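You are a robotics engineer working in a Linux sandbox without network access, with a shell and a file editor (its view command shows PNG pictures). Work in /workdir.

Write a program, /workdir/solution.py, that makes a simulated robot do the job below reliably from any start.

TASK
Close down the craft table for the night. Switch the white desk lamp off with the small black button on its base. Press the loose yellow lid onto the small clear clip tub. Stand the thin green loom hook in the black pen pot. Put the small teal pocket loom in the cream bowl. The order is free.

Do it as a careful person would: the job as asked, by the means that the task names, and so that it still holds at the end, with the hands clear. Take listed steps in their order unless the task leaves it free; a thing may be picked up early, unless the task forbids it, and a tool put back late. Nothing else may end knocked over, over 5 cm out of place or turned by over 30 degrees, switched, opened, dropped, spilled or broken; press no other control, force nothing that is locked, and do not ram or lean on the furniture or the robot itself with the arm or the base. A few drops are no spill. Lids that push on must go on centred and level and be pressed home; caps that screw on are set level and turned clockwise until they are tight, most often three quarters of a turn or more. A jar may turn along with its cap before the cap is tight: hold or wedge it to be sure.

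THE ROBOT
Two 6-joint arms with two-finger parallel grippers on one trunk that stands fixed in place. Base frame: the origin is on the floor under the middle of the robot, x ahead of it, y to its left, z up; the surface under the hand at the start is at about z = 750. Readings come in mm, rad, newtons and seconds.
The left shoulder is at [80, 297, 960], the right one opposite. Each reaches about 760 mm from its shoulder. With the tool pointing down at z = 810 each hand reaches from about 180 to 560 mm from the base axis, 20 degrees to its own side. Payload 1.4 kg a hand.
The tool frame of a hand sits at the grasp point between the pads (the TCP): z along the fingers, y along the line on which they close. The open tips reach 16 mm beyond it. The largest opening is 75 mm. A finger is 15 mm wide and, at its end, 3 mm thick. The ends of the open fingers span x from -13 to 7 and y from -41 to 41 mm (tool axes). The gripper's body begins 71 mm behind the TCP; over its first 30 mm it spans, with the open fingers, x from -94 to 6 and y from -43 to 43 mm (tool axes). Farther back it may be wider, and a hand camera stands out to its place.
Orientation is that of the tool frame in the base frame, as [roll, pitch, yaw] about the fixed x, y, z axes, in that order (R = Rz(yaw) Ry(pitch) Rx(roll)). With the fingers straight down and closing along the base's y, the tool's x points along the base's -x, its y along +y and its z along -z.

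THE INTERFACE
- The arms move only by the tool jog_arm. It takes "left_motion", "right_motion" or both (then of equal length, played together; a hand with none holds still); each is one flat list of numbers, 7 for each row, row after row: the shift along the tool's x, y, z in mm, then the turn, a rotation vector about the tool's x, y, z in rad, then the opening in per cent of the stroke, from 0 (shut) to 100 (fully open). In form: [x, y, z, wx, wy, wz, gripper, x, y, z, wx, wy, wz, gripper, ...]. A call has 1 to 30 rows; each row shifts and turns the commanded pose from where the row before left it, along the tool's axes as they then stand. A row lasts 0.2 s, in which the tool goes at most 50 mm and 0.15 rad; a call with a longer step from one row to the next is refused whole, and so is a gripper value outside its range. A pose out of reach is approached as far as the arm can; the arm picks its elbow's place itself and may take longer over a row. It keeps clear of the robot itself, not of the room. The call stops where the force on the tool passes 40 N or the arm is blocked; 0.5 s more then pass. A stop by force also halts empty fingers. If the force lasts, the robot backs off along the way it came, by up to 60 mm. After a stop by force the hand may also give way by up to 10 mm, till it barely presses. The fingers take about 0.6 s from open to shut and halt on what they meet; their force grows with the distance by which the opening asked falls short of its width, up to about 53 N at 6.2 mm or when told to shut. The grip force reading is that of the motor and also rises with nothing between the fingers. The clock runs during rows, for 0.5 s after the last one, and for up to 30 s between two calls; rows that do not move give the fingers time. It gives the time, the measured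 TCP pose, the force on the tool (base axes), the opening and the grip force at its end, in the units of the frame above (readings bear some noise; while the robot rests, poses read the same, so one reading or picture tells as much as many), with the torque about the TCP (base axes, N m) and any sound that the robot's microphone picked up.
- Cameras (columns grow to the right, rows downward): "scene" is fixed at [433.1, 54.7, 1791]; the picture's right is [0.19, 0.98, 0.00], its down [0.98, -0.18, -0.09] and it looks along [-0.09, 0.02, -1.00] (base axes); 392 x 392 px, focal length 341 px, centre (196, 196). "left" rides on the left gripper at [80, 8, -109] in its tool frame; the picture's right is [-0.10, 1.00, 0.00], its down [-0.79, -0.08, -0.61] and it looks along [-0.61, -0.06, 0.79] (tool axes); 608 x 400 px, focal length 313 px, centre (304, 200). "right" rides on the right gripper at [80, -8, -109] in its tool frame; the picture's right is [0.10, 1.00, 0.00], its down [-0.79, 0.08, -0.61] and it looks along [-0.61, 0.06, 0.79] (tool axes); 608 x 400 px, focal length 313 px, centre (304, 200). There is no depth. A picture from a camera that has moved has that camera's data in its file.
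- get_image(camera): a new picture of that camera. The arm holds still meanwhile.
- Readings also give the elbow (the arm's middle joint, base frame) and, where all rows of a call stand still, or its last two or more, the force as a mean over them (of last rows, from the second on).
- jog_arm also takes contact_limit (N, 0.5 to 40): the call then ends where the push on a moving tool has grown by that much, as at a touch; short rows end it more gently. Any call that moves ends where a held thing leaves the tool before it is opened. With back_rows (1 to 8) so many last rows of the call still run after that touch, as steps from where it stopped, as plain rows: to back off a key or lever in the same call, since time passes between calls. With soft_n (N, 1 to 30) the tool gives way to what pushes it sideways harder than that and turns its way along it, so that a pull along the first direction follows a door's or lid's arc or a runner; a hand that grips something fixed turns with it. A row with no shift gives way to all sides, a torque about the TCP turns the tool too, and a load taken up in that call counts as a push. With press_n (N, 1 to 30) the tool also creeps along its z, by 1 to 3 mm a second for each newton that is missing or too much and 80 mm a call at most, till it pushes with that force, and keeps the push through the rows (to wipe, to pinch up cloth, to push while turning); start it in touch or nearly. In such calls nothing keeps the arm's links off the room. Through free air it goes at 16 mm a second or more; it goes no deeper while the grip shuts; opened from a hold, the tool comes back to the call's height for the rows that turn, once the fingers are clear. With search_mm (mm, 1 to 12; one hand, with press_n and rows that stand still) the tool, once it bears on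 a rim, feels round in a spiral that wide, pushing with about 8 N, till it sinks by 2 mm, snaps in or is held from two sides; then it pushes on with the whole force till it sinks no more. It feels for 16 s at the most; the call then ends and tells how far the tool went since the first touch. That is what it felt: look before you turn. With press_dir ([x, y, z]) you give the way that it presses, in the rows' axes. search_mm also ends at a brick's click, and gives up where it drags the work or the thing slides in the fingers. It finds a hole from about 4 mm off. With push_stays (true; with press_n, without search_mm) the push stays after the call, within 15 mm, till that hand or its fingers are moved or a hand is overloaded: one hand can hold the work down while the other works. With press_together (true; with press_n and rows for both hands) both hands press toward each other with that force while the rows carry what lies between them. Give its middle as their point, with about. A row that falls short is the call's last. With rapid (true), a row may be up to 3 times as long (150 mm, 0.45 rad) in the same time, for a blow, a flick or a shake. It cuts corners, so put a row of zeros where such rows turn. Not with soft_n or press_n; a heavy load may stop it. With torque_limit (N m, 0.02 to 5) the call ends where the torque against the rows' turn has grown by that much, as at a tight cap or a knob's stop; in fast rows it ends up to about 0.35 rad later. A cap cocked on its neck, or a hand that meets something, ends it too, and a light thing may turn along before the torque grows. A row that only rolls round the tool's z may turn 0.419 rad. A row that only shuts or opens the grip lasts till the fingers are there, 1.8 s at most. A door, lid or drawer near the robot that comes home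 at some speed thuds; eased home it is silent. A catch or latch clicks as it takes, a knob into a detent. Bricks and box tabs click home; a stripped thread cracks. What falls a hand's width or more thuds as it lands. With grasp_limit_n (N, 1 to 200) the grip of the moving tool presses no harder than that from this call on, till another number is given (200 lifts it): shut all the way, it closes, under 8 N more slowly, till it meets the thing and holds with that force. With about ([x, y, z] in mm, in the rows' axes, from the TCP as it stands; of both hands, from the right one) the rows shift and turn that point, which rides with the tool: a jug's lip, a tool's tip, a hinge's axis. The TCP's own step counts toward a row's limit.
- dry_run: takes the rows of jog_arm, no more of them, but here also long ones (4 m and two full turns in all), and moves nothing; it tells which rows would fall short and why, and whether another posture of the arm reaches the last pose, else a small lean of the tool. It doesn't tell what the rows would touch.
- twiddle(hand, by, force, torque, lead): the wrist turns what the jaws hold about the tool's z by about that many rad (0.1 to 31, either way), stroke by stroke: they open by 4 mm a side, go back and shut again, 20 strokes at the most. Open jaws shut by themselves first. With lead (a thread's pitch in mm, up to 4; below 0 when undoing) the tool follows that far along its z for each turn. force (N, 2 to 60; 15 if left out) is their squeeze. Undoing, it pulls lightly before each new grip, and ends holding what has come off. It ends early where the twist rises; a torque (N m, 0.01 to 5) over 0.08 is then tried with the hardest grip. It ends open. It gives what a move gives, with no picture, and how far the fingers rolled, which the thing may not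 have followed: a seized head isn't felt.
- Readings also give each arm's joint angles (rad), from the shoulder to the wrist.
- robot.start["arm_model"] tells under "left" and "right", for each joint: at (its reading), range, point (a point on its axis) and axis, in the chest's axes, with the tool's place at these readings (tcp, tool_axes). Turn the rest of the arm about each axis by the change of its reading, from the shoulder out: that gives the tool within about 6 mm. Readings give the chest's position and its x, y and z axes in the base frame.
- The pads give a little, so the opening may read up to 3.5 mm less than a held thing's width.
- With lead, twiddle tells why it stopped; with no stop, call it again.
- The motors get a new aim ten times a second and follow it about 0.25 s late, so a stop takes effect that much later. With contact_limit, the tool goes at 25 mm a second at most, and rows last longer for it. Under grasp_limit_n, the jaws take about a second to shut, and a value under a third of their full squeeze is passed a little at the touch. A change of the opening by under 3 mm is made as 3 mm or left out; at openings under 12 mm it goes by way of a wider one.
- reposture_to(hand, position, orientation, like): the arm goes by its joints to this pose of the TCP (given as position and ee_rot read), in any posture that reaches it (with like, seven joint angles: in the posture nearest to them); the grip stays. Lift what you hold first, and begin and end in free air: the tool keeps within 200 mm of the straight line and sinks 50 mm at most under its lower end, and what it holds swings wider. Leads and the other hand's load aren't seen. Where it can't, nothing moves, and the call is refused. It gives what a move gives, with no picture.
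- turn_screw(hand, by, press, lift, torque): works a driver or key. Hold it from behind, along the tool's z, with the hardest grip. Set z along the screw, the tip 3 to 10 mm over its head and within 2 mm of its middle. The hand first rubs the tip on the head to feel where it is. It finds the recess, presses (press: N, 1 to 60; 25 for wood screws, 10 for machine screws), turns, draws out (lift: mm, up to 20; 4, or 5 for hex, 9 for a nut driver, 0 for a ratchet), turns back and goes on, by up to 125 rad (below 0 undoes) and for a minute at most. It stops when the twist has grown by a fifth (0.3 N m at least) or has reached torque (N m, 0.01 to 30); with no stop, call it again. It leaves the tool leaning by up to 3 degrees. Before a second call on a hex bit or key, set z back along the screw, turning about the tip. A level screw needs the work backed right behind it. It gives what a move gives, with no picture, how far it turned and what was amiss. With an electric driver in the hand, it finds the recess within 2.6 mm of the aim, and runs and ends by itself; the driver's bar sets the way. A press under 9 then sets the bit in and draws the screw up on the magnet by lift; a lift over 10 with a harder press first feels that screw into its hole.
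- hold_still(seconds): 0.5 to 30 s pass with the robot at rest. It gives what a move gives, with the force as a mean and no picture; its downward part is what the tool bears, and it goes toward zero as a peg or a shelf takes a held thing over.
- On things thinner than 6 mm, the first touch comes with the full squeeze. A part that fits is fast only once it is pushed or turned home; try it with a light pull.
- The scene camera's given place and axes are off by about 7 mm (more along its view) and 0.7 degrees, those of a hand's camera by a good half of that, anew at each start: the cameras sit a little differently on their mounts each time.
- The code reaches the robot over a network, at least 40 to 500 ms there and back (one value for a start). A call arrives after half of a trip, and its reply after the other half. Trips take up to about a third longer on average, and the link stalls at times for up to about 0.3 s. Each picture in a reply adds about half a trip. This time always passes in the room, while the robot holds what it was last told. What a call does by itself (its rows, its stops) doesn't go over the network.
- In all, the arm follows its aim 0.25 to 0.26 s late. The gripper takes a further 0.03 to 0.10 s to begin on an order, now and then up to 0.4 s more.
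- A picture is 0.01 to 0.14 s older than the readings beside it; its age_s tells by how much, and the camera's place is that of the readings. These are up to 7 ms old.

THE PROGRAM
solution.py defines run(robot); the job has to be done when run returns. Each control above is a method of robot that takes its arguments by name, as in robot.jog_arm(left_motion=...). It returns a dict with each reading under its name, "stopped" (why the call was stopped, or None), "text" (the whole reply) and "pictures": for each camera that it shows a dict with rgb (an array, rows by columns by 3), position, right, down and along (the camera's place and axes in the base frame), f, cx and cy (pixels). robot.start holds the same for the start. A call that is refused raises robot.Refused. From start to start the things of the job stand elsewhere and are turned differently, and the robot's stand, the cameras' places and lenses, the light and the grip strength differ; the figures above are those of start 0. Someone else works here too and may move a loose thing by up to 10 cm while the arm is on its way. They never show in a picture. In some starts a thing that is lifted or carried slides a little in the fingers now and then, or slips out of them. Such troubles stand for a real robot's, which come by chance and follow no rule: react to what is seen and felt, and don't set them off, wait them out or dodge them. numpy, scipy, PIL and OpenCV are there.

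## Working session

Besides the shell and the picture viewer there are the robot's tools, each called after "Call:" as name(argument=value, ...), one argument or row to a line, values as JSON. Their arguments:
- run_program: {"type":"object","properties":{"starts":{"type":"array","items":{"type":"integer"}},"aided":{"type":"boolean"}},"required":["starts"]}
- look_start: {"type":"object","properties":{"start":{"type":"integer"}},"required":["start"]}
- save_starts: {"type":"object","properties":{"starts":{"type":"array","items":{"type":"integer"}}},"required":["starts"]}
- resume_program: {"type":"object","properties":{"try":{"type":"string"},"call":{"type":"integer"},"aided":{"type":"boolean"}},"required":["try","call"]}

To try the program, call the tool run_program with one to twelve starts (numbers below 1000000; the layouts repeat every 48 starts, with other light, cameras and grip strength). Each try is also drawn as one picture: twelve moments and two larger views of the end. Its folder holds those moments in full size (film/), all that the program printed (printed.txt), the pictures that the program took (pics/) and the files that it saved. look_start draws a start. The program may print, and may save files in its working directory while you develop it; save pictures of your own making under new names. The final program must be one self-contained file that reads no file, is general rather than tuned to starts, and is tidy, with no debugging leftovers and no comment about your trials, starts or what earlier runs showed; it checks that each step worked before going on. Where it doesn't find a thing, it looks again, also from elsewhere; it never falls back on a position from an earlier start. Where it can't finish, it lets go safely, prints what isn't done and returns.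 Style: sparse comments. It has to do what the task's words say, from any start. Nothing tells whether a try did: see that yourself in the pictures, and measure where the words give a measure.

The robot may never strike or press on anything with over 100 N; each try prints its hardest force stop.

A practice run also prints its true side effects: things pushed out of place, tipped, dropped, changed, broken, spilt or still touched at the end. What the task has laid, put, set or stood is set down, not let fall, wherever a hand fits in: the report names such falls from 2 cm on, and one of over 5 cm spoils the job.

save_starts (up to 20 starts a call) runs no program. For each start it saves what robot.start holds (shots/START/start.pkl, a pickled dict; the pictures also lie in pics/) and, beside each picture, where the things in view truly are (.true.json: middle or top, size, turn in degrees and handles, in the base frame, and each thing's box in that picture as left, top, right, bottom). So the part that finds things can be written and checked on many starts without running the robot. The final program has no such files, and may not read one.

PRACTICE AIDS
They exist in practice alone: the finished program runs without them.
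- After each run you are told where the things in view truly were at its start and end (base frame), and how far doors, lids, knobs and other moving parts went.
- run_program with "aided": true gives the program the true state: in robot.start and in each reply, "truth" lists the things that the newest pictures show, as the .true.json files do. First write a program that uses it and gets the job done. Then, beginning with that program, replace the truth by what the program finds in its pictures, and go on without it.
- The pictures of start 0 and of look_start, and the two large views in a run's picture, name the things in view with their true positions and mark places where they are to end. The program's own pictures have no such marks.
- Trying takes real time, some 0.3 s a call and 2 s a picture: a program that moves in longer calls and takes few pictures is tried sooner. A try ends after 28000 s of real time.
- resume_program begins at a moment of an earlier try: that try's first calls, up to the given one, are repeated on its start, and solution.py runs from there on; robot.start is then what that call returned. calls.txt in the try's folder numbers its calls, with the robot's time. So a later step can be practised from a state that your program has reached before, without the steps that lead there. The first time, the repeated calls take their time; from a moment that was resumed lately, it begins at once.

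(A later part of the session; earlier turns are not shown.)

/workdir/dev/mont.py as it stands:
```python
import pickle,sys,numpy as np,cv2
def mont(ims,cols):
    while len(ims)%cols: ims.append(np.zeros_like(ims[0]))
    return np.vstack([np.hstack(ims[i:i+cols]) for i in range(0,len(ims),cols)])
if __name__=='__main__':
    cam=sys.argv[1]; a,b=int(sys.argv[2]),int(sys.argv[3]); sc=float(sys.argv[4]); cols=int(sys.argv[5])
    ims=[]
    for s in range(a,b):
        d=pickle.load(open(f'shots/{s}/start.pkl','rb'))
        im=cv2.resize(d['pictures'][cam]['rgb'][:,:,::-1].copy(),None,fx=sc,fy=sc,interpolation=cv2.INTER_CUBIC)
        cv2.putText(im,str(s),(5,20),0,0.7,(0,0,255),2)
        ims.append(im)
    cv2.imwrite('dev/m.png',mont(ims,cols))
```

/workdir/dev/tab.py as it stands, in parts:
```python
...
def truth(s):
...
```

View /workdir/dev/m1.png

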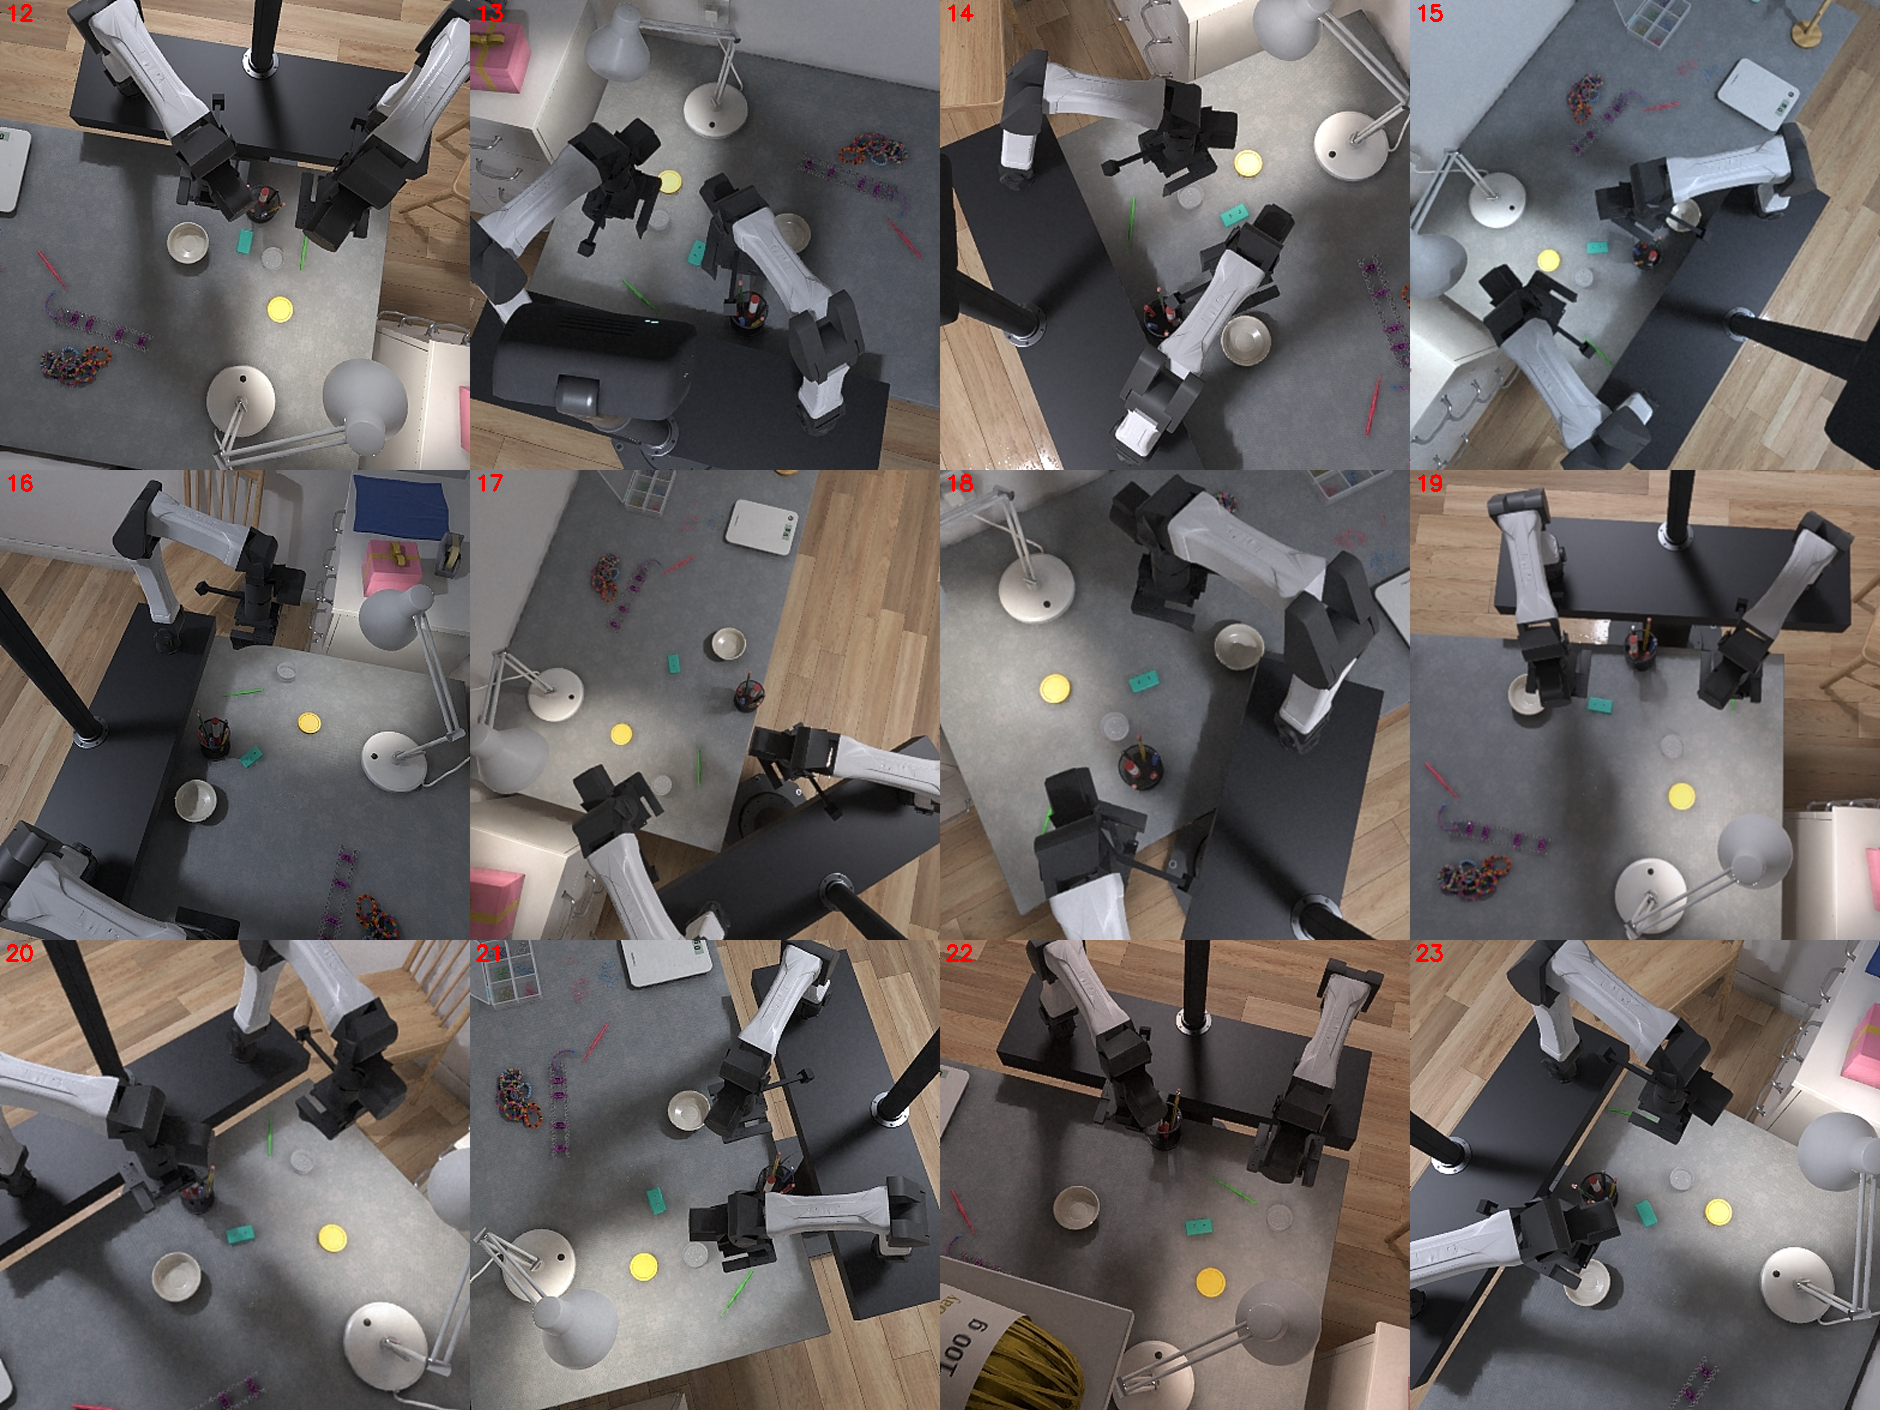

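View /workdir/dev/m.png

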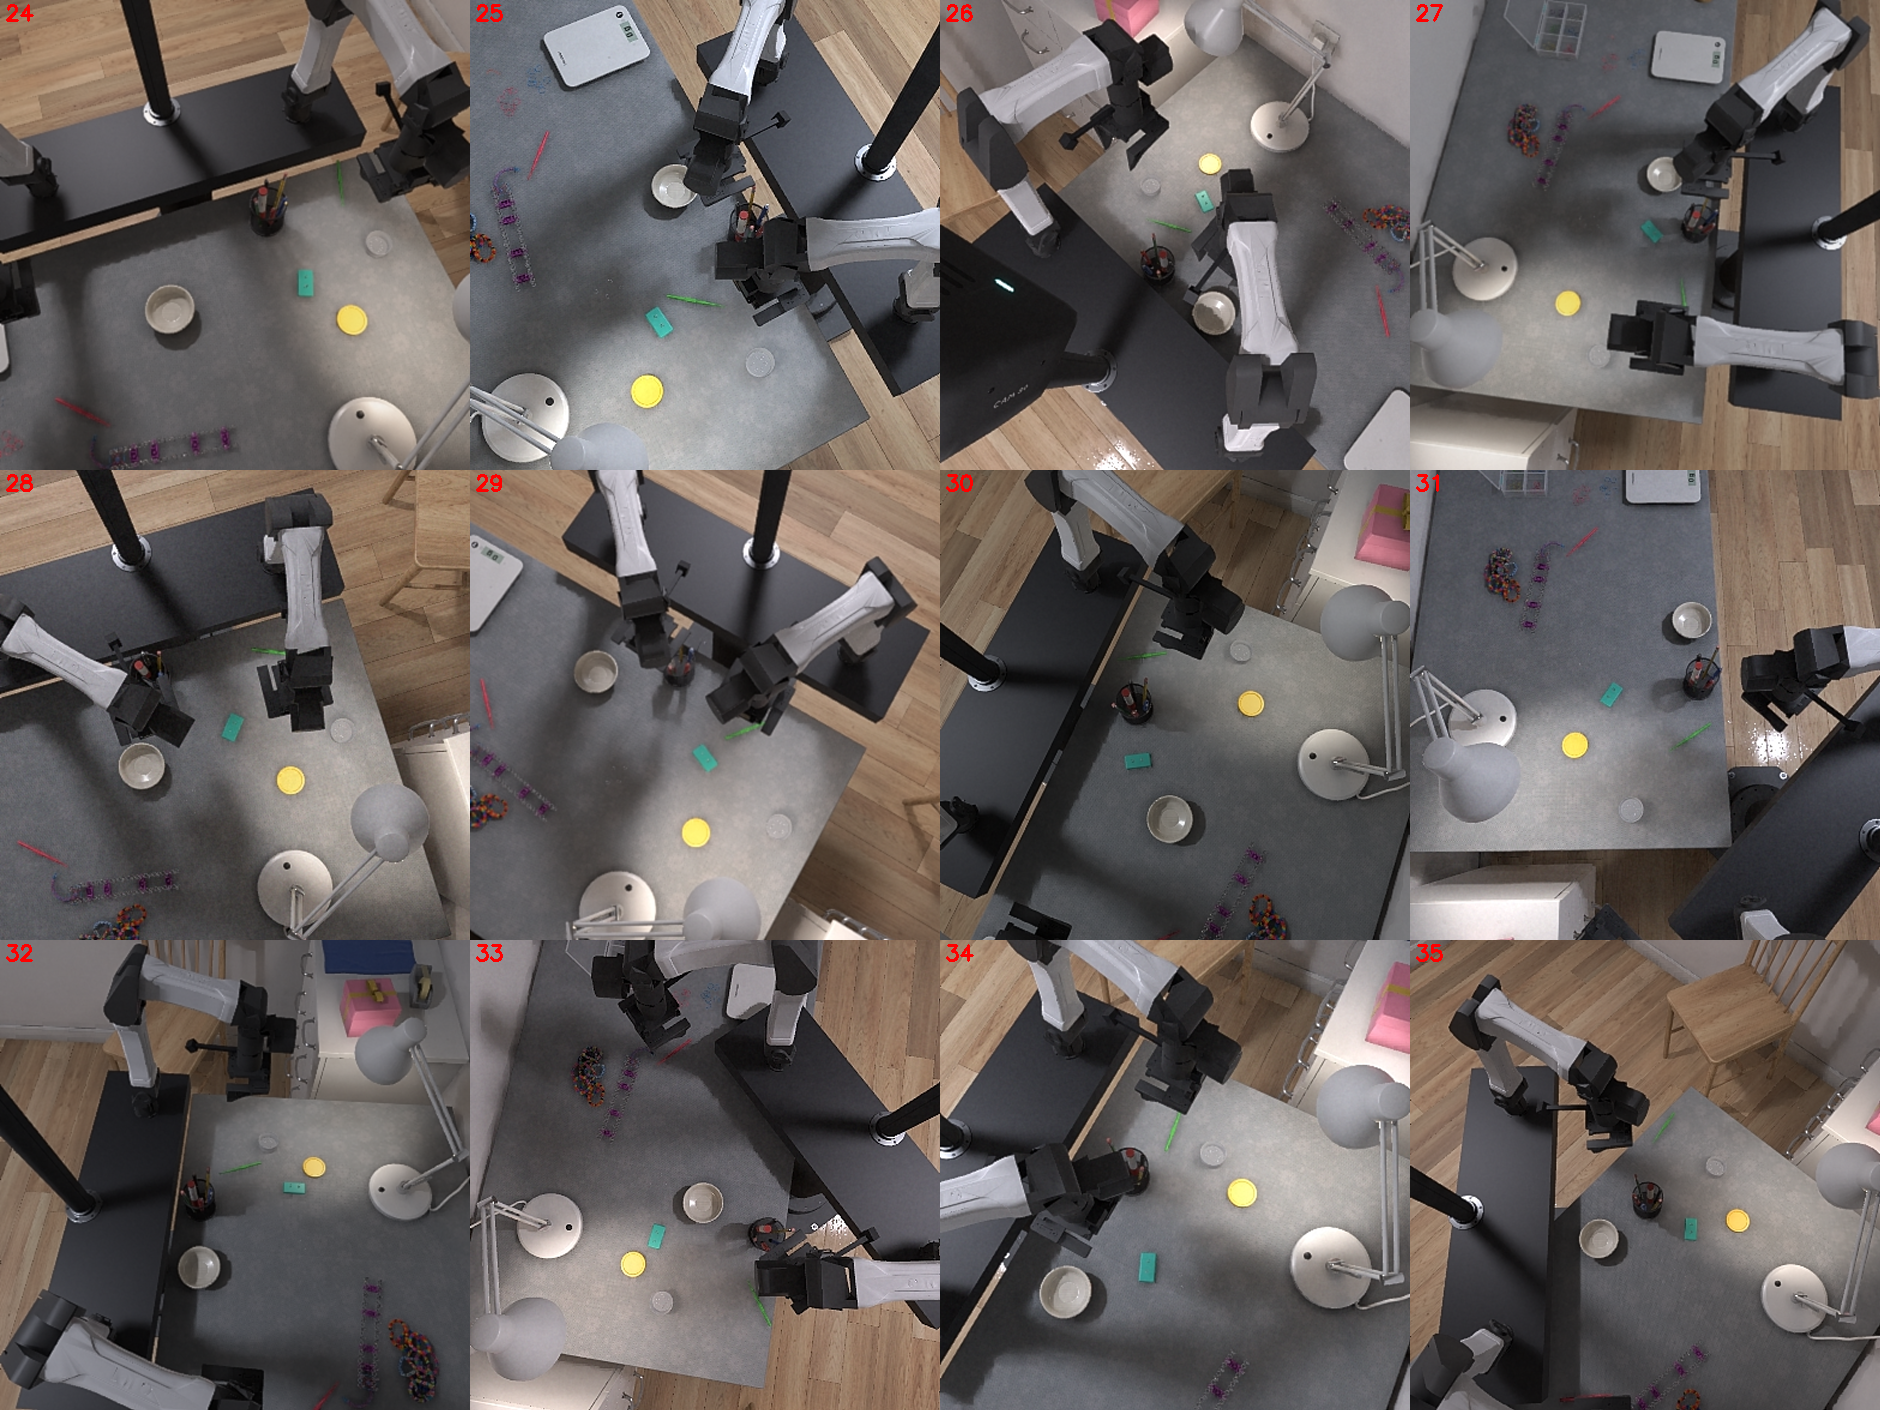

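```bash
cd /workdir; python3 dev/mont.py left 0 9 1.0 3; cp dev/m.png dev/m1.png;  python3 dev/mont.py right 0 9 1.0 3; python3 - <<'E'
import json
for s in (3,10,11,28):
  for c in ['scene','left','right']:
    for t in json.load(open(f'shots/{s}/pics/000_{c}.true.json'))['things']:
        if t['name'] in ('C-clip','desk lamp','desk lamp switch'): print(s,c,t)
E
```

```text
3 scene {'name': 'desk lamp switch', 'centre': [720.0, 34.0, 772.0], 'handles': [[720.0, 34.0, 775.0]], 'moves': 'slides', 'axis': [0.0, 0.0, -1.0], 'now': -0.0, 'shut_open': [0.0, 2.0]}
3 scene {'name': 'C-clip', 'centre': [324.0, 182.0, 755.0], 'size': [11.0, 7.0, 2.0], 'yaw': -172.0, 'tilt': 0, 'foot_top_z': [754.0, 756.0]}
3 scene {'name': 'C-clip', 'centre': [317.0, 194.0, 755.0], 'size': [11.0, 7.0, 2.0], 'yaw': -64.0, 'tilt': 0, 'foot_top_z': [754.0, 756.0]}
3 left {'name': 'desk lamp switch', 'centre': [720.0, 34.0, 772.0], 'handles': [[720.0, 34.0, 775.0]], 'moves': 'slides', 'axis': [0.0, 0.0, -1.0], 'now': -0.0, 'shut_open': [0.0, 2.0], 'box': [256, 303, 265, 310]}
3 left {'name': 'C-clip', 'centre': [324.0, 182.0, 755.0], 'size': [11.0, 7.0, 2.0], 'yaw': -172.0, 'tilt': 0, 'foot_top_z': [754.0, 756.0], 'box': [335, 73, 343, 83]}
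3 left {'name': 'C-clip', 'centre': [317.0, 194.0, 755.0], 'size': [11.0, 7.0, 2.0], 'yaw': -64.0, 'tilt': 0, 'foot_top_z': [754.0, 756.0], 'box': [345, 66, 355, 74]}
3 right {'name': 'desk lamp switch', 'centre': [720.0, 34.0, 772.0], 'handles': [[720.0, 34.0, 775.0]], 'moves': 'slides', 'axis': [0.0, 0.0, -1.0], 'now': -0.0, 'shut_open': [0.0, 2.0], 'box': [321, 321, 330, 328]}
3 right {'name': 'C-clip', 'centre': [324.0, 182.0, 755.0], 'size': [11.0, 7.0, 2.0], 'yaw': -172.0, 'tilt': 0, 'foot_top_z': [754.0, 756.0]}
3 right {'name': 'C-clip', 'centre': [317.0, 194.0, 755.0], 'size': [11.0, 7.0, 2.0], 'yaw': -64.0, 'tilt': 0, 'foot_top_z': [754.0, 756.0]}
10 scene {'name': 'desk lamp switch', 'centre': [720.0, 134.0, 772.0], 'handles': [[720.0, 134.0, 775.0]], 'moves': 'slides', 'axis': [0.0, 0.0, -1.0], 'now': -0.0, 'shut_open': [0.0, 2.0]}
10 scene {'name': 'desk lamp', 'centre': [714.0, 219.0, 978.0], 'size': [170.0, 374.0, 456.0], 'yaw': -143.0, 'tilt': 0, 'foot_top_z': [750.0, 1206.0], 'box': [291, 126, 392, 315]}
10 left {'name': 'desk lamp switch', 'centre': [720.0, 134.0, 772.0], 'handles': [[720.0, 134.0, 775.0]], 'moves': 'slides', 'axis': [0.0, 0.0, -1.0], 'now': -0.0, 'shut_open': [0.0, 2.0], 'box': [243, 295, 253, 303]}
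10 left {'name': 'desk lamp', 'centre': [714.0, 219.0, 978.0], 'size': [170.0, 374.0, 456.0], 'yaw': -143.0, 'tilt': 0, 'foot_top_z': [750.0, 1206.0], 'box': [218, 277, 303, 400]}
10 right {'name': 'desk lamp switch', 'centre': [720.0, 134.0, 772.0], 'handles': [[720.0, 134.0, 775.0]], 'moves': 'slides', 'axis': [0.0, 0.0, -1.0], 'now': -0.0, 'shut_open': [0.0, 2.0]}
10 right {'name': 'desk lamp', 'centre': [714.0, 219.0, 978.0], 'size': [170.0, 374.0, 456.0], 'yaw': -143.0, 'tilt': 0, 'foot_top_z': [750.0, 1206.0], 'box': [338, 303, 379, 355]}
11 scene {'name': 'desk lamp switch', 'centre': [720.0, 133.0, 772.0], 'handles': [[720.0, 133.0, 775.0]], 'moves': 'slides', 'axis': [0.0, 0.0, -1.0], 'now': -0.0, 'shut_open': [0.0, 2.0], 'box': [176, 329, 182, 336]}
11 scene {'name': 'desk lamp', 'centre': [714.0, 219.0, 978.0], 'size': [170.0, 374.0, 456.0], 'yaw': -143.0, 'tilt': 0, 'foot_top_z': [750.0, 1206.0], 'box': [134, 311, 323, 392]}
11 left {'name': 'desk lamp switch', 'centre': [720.0, 133.0, 772.0], 'handles': [[720.0, 133.0, 775.0]], 'moves': 'slides', 'axis': [0.0, 0.0, -1.0], 'now': -0.0, 'shut_open': [0.0, 2.0], 'box': [231, 285, 240, 292]}
11 left {'name': 'desk lamp', 'centre': [714.0, 219.0, 978.0], 'size': [170.0, 374.0, 456.0], 'yaw': -143.0, 'tilt': 0, 'foot_top_z': [750.0, 1206.0], 'box': [227, 268, 290, 343]}
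11 right {'name': 'desk lamp switch', 'centre': [720.0, 133.0, 772.0], 'handles': [[720.0, 133.0, 775.0]], 'moves': 'slides', 'axis': [0.0, 0.0, -1.0], 'now': -0.0, 'shut_open': [0.0, 2.0]}
11 right {'name': 'desk lamp', 'centre': [714.0, 219.0, 978.0], 'size': [170.0, 374.0, 456.0], 'yaw': -143.0, 'tilt': 0, 'foot_top_z': [750.0, 1206.0], 'box': [357, 328, 377, 334]}
28 scene {'name': 'desk lamp switch', 'centre': [720.0, 133.0, 772.0], 'handles': [[720.0, 133.0, 775.0]], 'moves': 'slides', 'axis': [0.0, 0.0, -1.0], 'now': -0.0, 'shut_open': [0.0, 2.0], 'box': [236, 327, 242, 333]}
28 scene {'name': 'desk lamp', 'centre': [714.0, 219.0, 978.0], 'size': [170.0, 374.0, 456.0], 'yaw': -143.0, 'tilt': 0, 'foot_top_z': [750.0, 1206.0], 'box': [215, 261, 358, 392]}
28 left {'name': 'desk lamp switch', 'centre': [720.0, 133.0, 772.0], 'handles': [[720.0, 133.0, 775.0]], 'moves': 'slides', 'axis': [0.0, 0.0, -1.0], 'now': -0.0, 'shut_open': [0.0, 2.0], 'box': [281, 306, 290, 314]}
28 left {'name': 'desk lamp', 'centre': [714.0, 219.0, 978.0], 'size': [170.0, 374.0, 456.0], 'yaw': -143.0, 'tilt': 0, 'foot_top_z': [750.0, 1206.0], 'box': [249, 290, 338, 371]}
28 right {'name': 'desk lamp switch', 'centre': [720.0, 133.0, 772.0], 'handles': [[720.0, 133.0, 775.0]], 'moves': 'slides', 'axis': [0.0, 0.0, -1.0], 'now': -0.0, 'shut_open': [0.0, 2.0], 'box': [371, 347, 376, 354]}
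28 right {'name': 'desk lamp', 'centre': [714.0, 219.0, 978.0], 'size': [170.0, 374.0, 456.0], 'yaw': -143.0, 'tilt': 0, 'foot_top_z': [750.0, 1206.0], 'box': [325, 331, 376, 354]}
```

View /workdir/dev/m1.png

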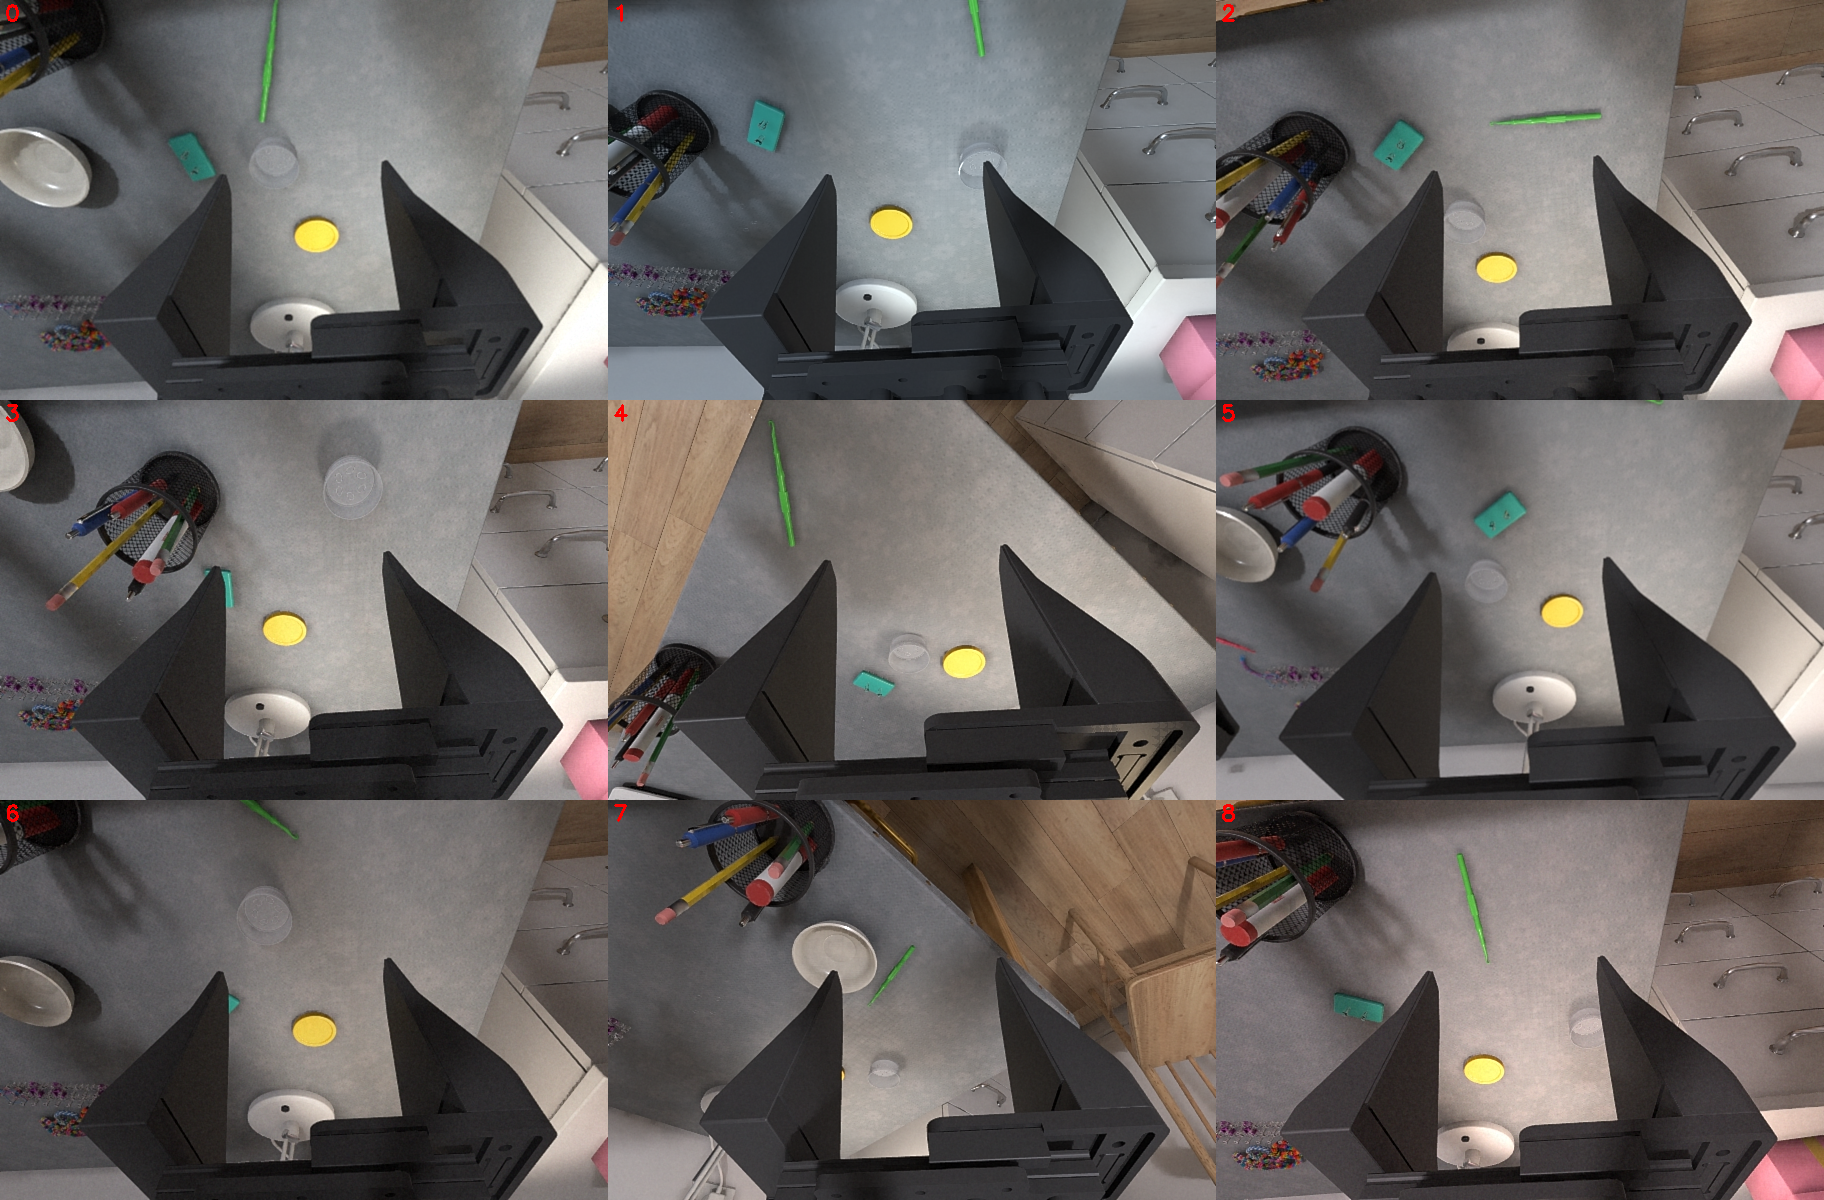

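View /workdir/dev/m.png

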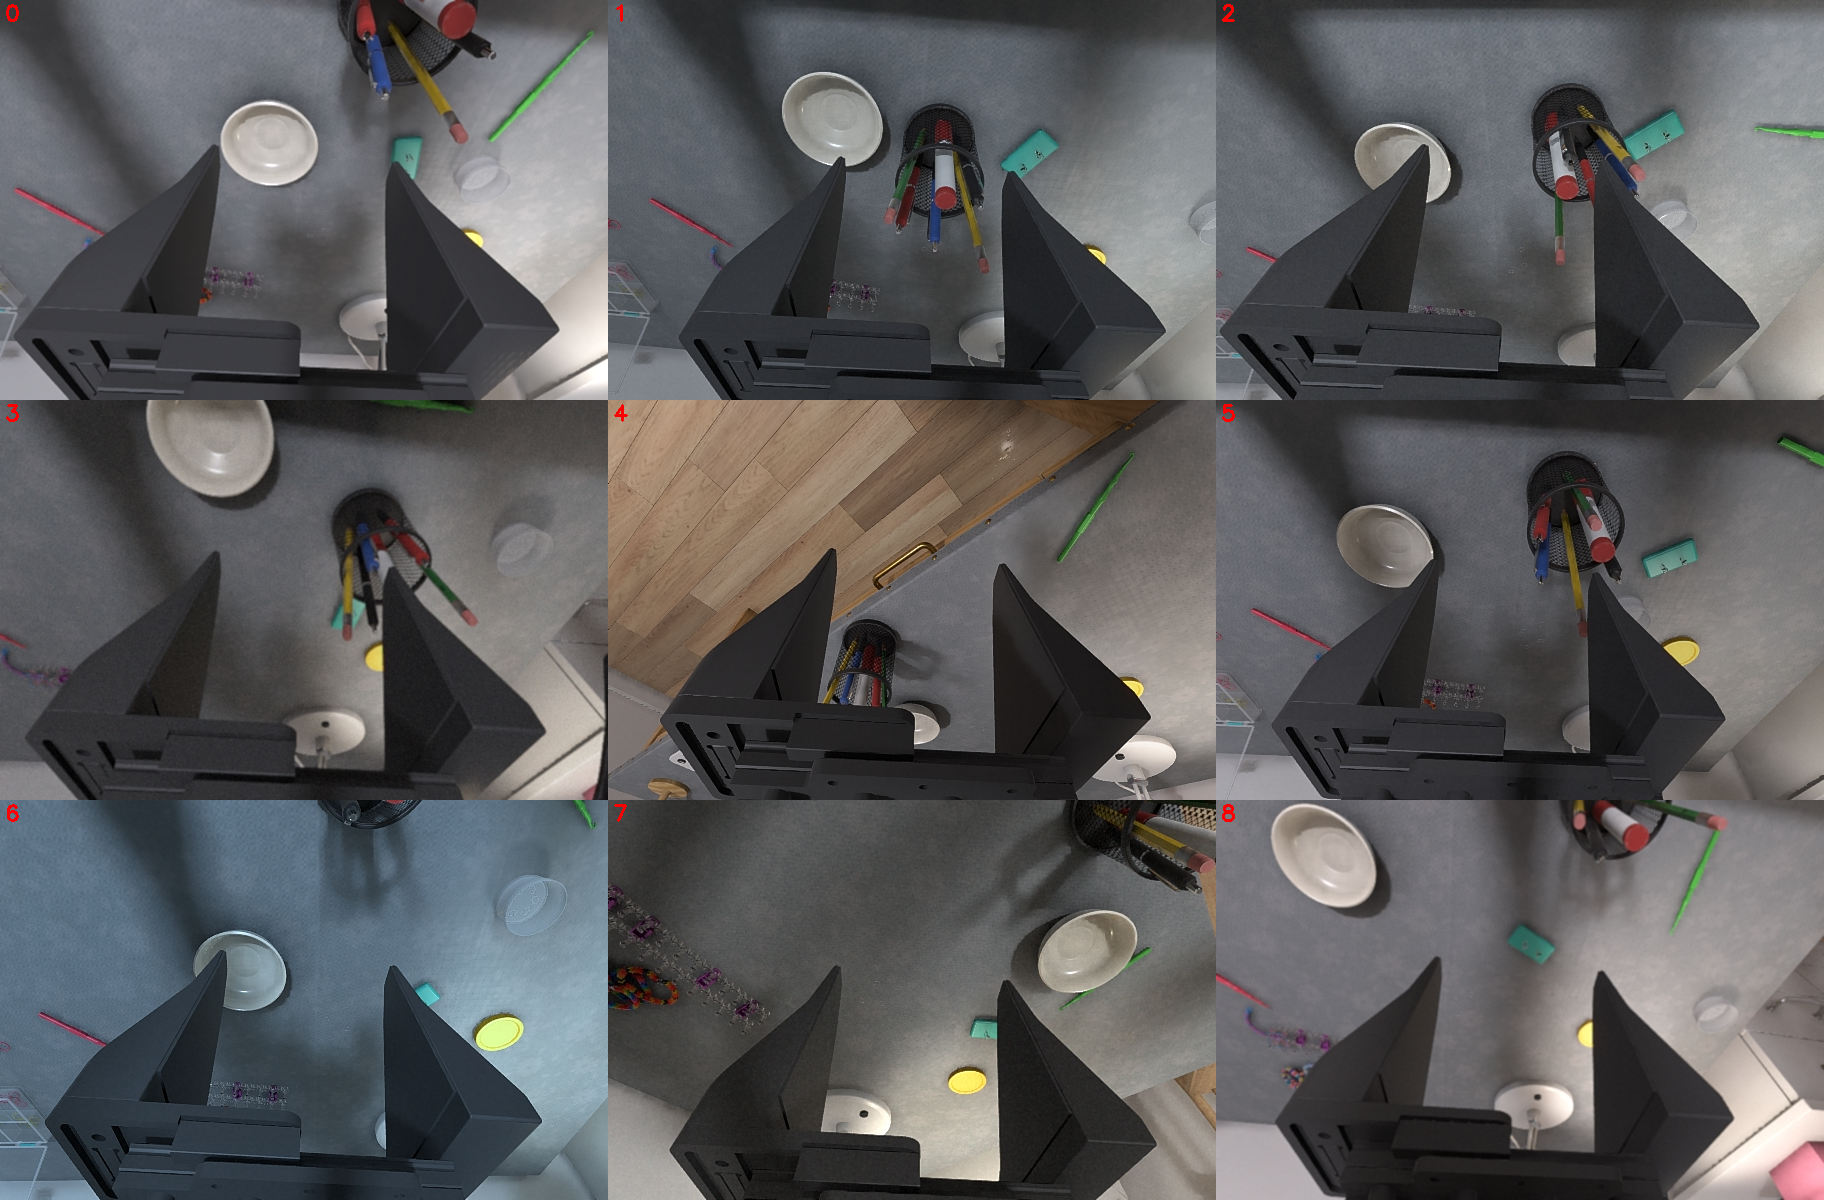

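```bash
cd /workdir; cat > dev/kin.py <<'E'
import numpy as np
from scipy.spatial.transform import Rotation as Rot
def rv(v): return Rot.from_rotvec(v).as_matrix()
def rpy(e): return Rot.from_euler('xyz',e).as_matrix()
J=[0,1,3,4,5,6]
class Kin:
    def __init__(s,m,chest=(0,0,960)):
        s.at=np.array(m['at'])[J]; s.rng=np.array(m['range'])[J]
        s.pt=np.array(m['point'])[J]+chest; a=np.array(m['axis'])[J]; s.ax=a/np.linalg.norm(a,axis=1)[:,None]
        s.p0=np.array(m['tcp'])+chest; s.R0=Rot.from_matrix(np.array(m['tool_axes']).T).as_matrix()
    def fk(s,q,full=False):
        R=np.eye(3);t=np.zeros(3);P=[];A=[]
        for i in range(6):
            P.append(R@s.pt[i]+t);A.append(R@s.ax[i])
            r=rv(s.ax[i]*(q[i]-s.at[i])); t=t+R@(s.pt[i]-r@s.pt[i]); R=R@r
        if full: return R@s.p0+t,R@s.R0,np.array(P),np.array(A)
        return R@s.p0+t,R@s.R0
E
python3 - <<'E'
import sys; sys.path.insert(0,'dev')
from kin import *; from tab import truth
import pickle,cv2
np.set_printoptions(precision=1,suppress=True,linewidth=150)
for s in range(0,36):
    d=pickle.load(open(f'shots/{s}/start.pkl','rb'))
    o=''
    for h in ('left','right'):
        k=Kin(d['arm_model'][h]); p,R,P,A=k.fk([0,0,np.pi/2,0,np.pi/2,0],True)
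        if s<2: print(h,p,R.round(3),P,A.round(3))
        p,R=k.fk(np.array(d[h+'_joint angles'])[J]); o+=str(p-d[h+'_position'])
    T=truth(s)
    sw=T.get('desk lamp switch')
    if sw: 
        c=np.array(sw['centre']); o+=' sw %s  %.0f %.0f'%(c,np.hypot(*(c[:2]-[60,300])),np.hypot(*(c[:2]-[60,-300])))
    print(s,o)
def back(p,u,v,z):
    r=p['along']+p['right']*(u-p['cx'])/p['f']+p['down']*(v-p['cy'])/p['f']; return p['position']+r*(z-p['position'][2])/r[2]
for s,u,v in((33,(569-470)/1.2,(1227-940)/1.2),(35,(1779-1410)/1.2,(1287-940)/1.2)):
    d=pickle.load(open(f'shots/{s}/start.pkl','rb')); c=back(d['pictures']['scene'],u,v,775); print(s,c,np.hypot(*(c[:2]-[60,300])),np.hypot(*(c[:2]-[60,-300])))
for s in range(4):
    T=truth(s); c=np.array(T['pen pot']['centre'])
    for p in T['pens']: v=np.array(p['centre'])-c; print(s,p['name'],'r %.0f a %.0f'%(np.hypot(*v[:2]),np.degrees(np.arctan2(v[1],v[0]))),p['yaw'],p['tilt'],p['foot_top_z'])
E
```

```text
left [ 565.4  299.9 1240. ] [[-0.  0.  1.]
 [-0.  1. -0.]
 [-1. -0. -0.]] [[  60.   300.   919.1]
 [  80.   300.   960. ]
 [  80.   300.  1224. ]
 [ 325.   300.  1284. ]
 [ 399.   300.  1323.5]
 [ 434.3  300.  1284. ]] [[ 0.  0. -1.]
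 [ 0.  1.  0.]
 [ 0.  1.  0.]
 [ 0.  1. -0.]
 [ 0.  0.  1.]
 [-1.  0.  0.]]
right [ 565.3 -300.  1240. ] [[-0. -0.  1.]
 [-0.  1.  0.]
 [-1. -0. -0.]] [[  60.  -300.   919.1]
 [  79.9 -300.   960. ]
 [  80.  -300.  1224. ]
 [ 325.  -299.9 1284. ]
 [ 399.  -300.  1323.5]
 [ 434.3 -300.  1284. ]] [[ 0.  0.  1.]
 [-0.  1.  0.]
 [-0.  1.  0.]
 [-0.  1.  0.]
 [-0. -0. -1.]
 [ 1.  0. -0.]]
0 [-0.  -0.3  0.2][-0.   0.1  0.3] sw [720. 183. 772.]  670 818
left [ 565.3  300.  1240. ] [[ 0.  0.  1.]
 [ 0.  1. -0.]
 [-1.  0.  0.]] [[  60.   300.   919.1]
 [  80.   300.   960. ]
 [  80.   300.  1224. ]
 [ 325.   300.  1284. ]
 [ 399.   300.  1323.6]
 [ 434.3  300.  1284. ]] [[ 0.  0. -1.]
 [-0.  1.  0.]
 [-0.  1. -0.]
 [-0.  1. -0.]
 [-0. -0.  1.]
 [-1.  0. -0.]]
right [ 565.4 -300.  1239.9] [[-0. -0.  1.]
 [ 0.  1.  0.]
 [-1.  0. -0.]] [[  60.  -300.   919.1]
 [  79.9 -300.   960. ]
 [  80.1 -300.  1224. ]
 [ 325.1 -300.  1284. ]
 [ 399.  -300.  1323.3]
 [ 434.4 -300.  1283.9]] [[ 0.  0.  1.]
 [-0.  1.  0.]
 [-0.  1.  0.]
 [-0.  1.  0.]
 [-0. -0. -1.]
 [ 1.  0. -0.]]
1 [ 0.3  0.2 -0.1][-0.1 -0.   0.2] sw [720. 133. 772.]  681 789
2 [-0.3 -0.1 -0.1][-0.  -0.3  0.3] sw [770. 133. 772.]  729 832
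3 [-0.   0.2 -0.1][-0.1 -0.4  0.2] sw [720.  34. 772.]  712 740
4 [-0.2 -0.2 -0.1][-0.1 -0.1  0.1] sw [768. 392. 772.]  714 990
5 [-0.  -0.  -0.1][-0.   0.3  0.4] sw [720. 134. 772.]  681 790
6 [ 0.1 -0.2 -0.4][-0.1 -0.5 -0.6] sw [720.  83. 772.]  695 763
7 [-0.2  0.1 -0.2][ 0.1  0.2 -0.1] sw [ 745. -344.  772.]  940 686
8 [ 0.2 -0.3  0.3][0.1 0.2 0. ] sw [ 770. -117.  772.]  823 733
9 [-0.1 -0.1 -0.1][-0.2 -0.3  0.3] sw [670. 134. 772.]  632 749
10 [ 0.4 -0.3  0.3][-0.1 -0.  -0.3] sw [720. 134. 772.]  681 790
11 [ 0.1 -0.  -0.3][ 0.  -0.3  0. ] sw [720. 133. 772.]  681 789
12 [-0.2  0.5 -0.1][-0.3  0.1 -0.5] sw [720.  83. 772.]  695 763
13 [-0.   0.5 -0. ][ 0.3  0.3 -0.1] sw [720.  83. 772.]  695 763
14 [-0.   0.1  0.2][ 0.3  0.1 -0.3] sw [720.  83. 772.]  695 763
15 [0.2 0.4 0.2][-0.1 -0.  -0.3] sw [670.  83. 772.]  647 720
16 [0.  0.2 0.1][-0.3 -0.4  0. ] sw [670. 133. 772.]  632 748
17 [-0.4 -0.2  0.1][0.4 0.3 0.1] sw [768. 391. 772.]  714 989
18 [ 0.1 -0.3  0.3][-0.4  0.   0.2] sw [ 639. -450.  772.]  947 598
19 [-0.  -0.   0.2][ 0.2 -0.   0.2] sw [770. -17. 772.]  778 764
20 [0.2 0.2 0.2][ 0.3 -0.4  0.2] sw [720. 134. 772.]  681 790
21 [0.  0.2 0.1][ 0.2  0.1 -0.3] sw [770. 133. 772.]  729 832
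22 [ 0.3 -0.1 -0. ][ 0.3  0.3 -0.2] sw [720. 133. 772.]  681 789
23 [-0.2  0.1 -0. ][ 0.2 -0.  -0.1] sw [720. 133. 772.]  681 789
24 [0.1 0.4 0.3][ 0.2 -0.  -0. ] sw [720. 183. 772.]  670 818
25 [ 0.3 -0.3 -0.1][0.1 0.2 0.1] sw [770. 134. 772.]  729 832
26 [-0.2  0.1  0.5][-0.2  0.  -0. ] sw [720. 133. 772.]  681 789
27 [ 0.2 -0.5  0.3][ 0.1 -0.2  0.1] sw [770. 184. 772.]  719 859
28 [ 0.4 -0.1  0. ][-0.1 -0.1  0. ] sw [720. 133. 772.]  681 789
29 [ 0.2 -0.1 -0.1][ 0.2 -0.2 -0.5] sw [770. 133. 772.]  729 832
30 [0.  0.  0.3][-0.4  0.  -0.3] sw [720. 134. 772.]  681 790
31 [-0.  -0.2  0.2][ 0.2  0.  -0. ] sw [768. 392. 772.]  714 990
32 [0.1 0.1 0.3][ 0.2 -0.1 -0.3] sw [720. 133. 772.]  681 789
33 [-0.3 -0.2  0.5][ 0.2 -0.1 -0.3]
34 [0.4 0.4 0.1][ 0.2 -0.1  0.3] sw [720. 133. 772.]  681 789
35 [-0.   0.1  0.2][-0.2  0.  -0.3]
33 [ 751.1 -269.8  775. ] 895.7167581007042 691.7585412933689
35 [ 737.2 -208.7  775. ] 846.9914482950229 683.3468466498168
0 pencil r 32 a -150 31.0 83 [753.0, 925.0]
0 pencil r 32 a 30 -150.0 96 [753.0, 925.0]
0 pen r 29 a -88 89.0 83 [753.0, 896.0]
0 pen r 28 a -32 151.0 97 [753.0, 896.0]
0 pen r 28 a 88 -95.0 91 [753.0, 896.0]
0 marker pen r 16 a 142 75.0 90 [754.0, 889.0]
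1 pencil r 32 a -120 62.0 83 [753.0, 925.0]
1 pen r 28 a 117 -65.0 91 [753.0, 896.0]
1 marker pen r 17 a 173 106.0 90 [754.0, 889.0]
1 pencil r 32 a 60 -120.0 96 [753.0, 925.0]
1 pen r 28 a -58 119.0 83 [753.0, 896.0]
1 pen r 28 a -2 -179.0 97 [753.0, 896.0]
2 pencil r 32 a 150 -29.0 96 [753.0, 925.0]
2 pen r 29 a -151 26.0 91 [753.0, 896.0]
2 pencil r 32 a -28 152.0 83 [753.0, 925.0]
2 marker pen r 17 a -97 -163.0 90 [754.0, 889.0]
2 pen r 28 a 88 -88.0 97 [753.0, 896.0]
2 pen r 28 a 32 -150.0 83 [753.0, 896.0]
3 pencil r 32 a -74 106.0 96 [753.0, 925.0]
3 pen r 28 a -138 47.0 97 [753.0, 896.0]
3 pencil r 32 a 106 -73.0 83 [753.0, 925.0]
3 pen r 29 a 168 -15.0 83 [753.0, 896.0]
3 pen r 28 a -17 161.0 91 [753.0, 896.0]
3 marker pen r 16 a 38 -28.0 90 [754.0, 889.0]
```

```bash
cd /workdir; cat > dev/base.py <<'E'
import numpy as np, pickle, time
from scipy.spatial.transform import Rotation as Rot
def rv(v): return Rot.from_rotvec(v).as_matrix()
def rpy(e): return Rot.from_euler('xyz',e).as_matrix()
def logR(R): return Rot.from_matrix(R).as_rotvec()
DOWN=np.diag([-1.,1,-1])
def ori(yaw=0,tilt=0,roll=0):
    return rv([0,0,np.radians(yaw)])@rv([0,-np.radians(tilt),0])@DOWN@rv([0,0,np.radians(roll)])
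class Arm:
    def __init__(s,robot,h):
        s.r=robot;s.h=h;s.last=robot.start
        s.p=np.array(robot.start[h+'_position']);s.R=rpy(robot.start[h+'_ee_rot']);s.g=100
    def rows(s,p,R,g,step=40,turn=0.13,rest=0):
        n=int(max(1,np.ceil(np.linalg.norm(p-s.p)/step),np.ceil(np.linalg.norm(logR(s.R.T@R))/turn)))
        w=logR(s.R.T@R)/n;d=(p-s.p)/n;Rc=s.R;o=[]
        for i in range(n):
            o+=[*(Rc.T@d),*w,g];Rc=Rc@rv(w)
        o+=[0,0,0,0,0,0,g]*rest
        return [float(x) for x in o]
    def go(s,p,R=None,g=None,step=40,turn=0.13,rest=0,**k):
        p=np.array(p,float);R=s.R if R is None else R;g=s.g if g is None else g
        t=time.time()
        r=s.r.jog_arm(**{s.h+'_motion':s.rows(p,R,g,step,turn,rest)},**k)
        s.p,s.R,s.g,s.last=p,R,g,r
        print('%s t=%.1f (%.1f) go'%(s.h,r['time_s'],time.time()-t),p.round(1),'err',(np.array(r[s.h+'_position'])-p).round(1),np.degrees(logR(rpy(r[s.h+'_ee_rot'])@R.T)).round(1),'F',r[s.h+'_force'],'op',r[s.h+'_opening'],r['stopped'],list(r['pictures']))
        return r
E
cat dev/base.py > solution.py; cat >> solution.py <<'E'
def run(robot):
    log=[robot.start]
    L=Arm(robot,'left');Rr=Arm(robot,'right')
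    r=Rr.go([260,-420,1000],ori(-20)); print(r['text']); print(r.keys())
    def shot(a):
        r=robot.get_image(camera=a.h); 
        if len(log)==1: print(r['text']); print(r.keys())
        r['cmd']=(a.p.copy(),a.R.copy()); r['move']={k:v for k,v in a.last.items() if k!='pictures'}; log.append(r)
    for p,y,t in [([400,250,990],0,0),([400,200,990],0,-20),([480,200,960],-20,-20),([480,150,980],-50,-20),([450,250,900],0,-20),([450,250,850],0,0),([450,250,850],40,0),([450,250,850],-60,0),([540,250,820],0,0),([540,250,900],0,20),([420,200,830],-20,0),([330,250,850],0,0),([330,250,990],0,-20),([330,100,1000],-45,-10),([400,50,990],-45,-20),([400,250,990],0,0)]:
        L.go(p,ori(y,t),rest=2); shot(L)
    log.append(robot.get_image(camera='scene'))
    pickle.dump(log,open('log.pkl','wb'))
E
```

```text
(no output)
```

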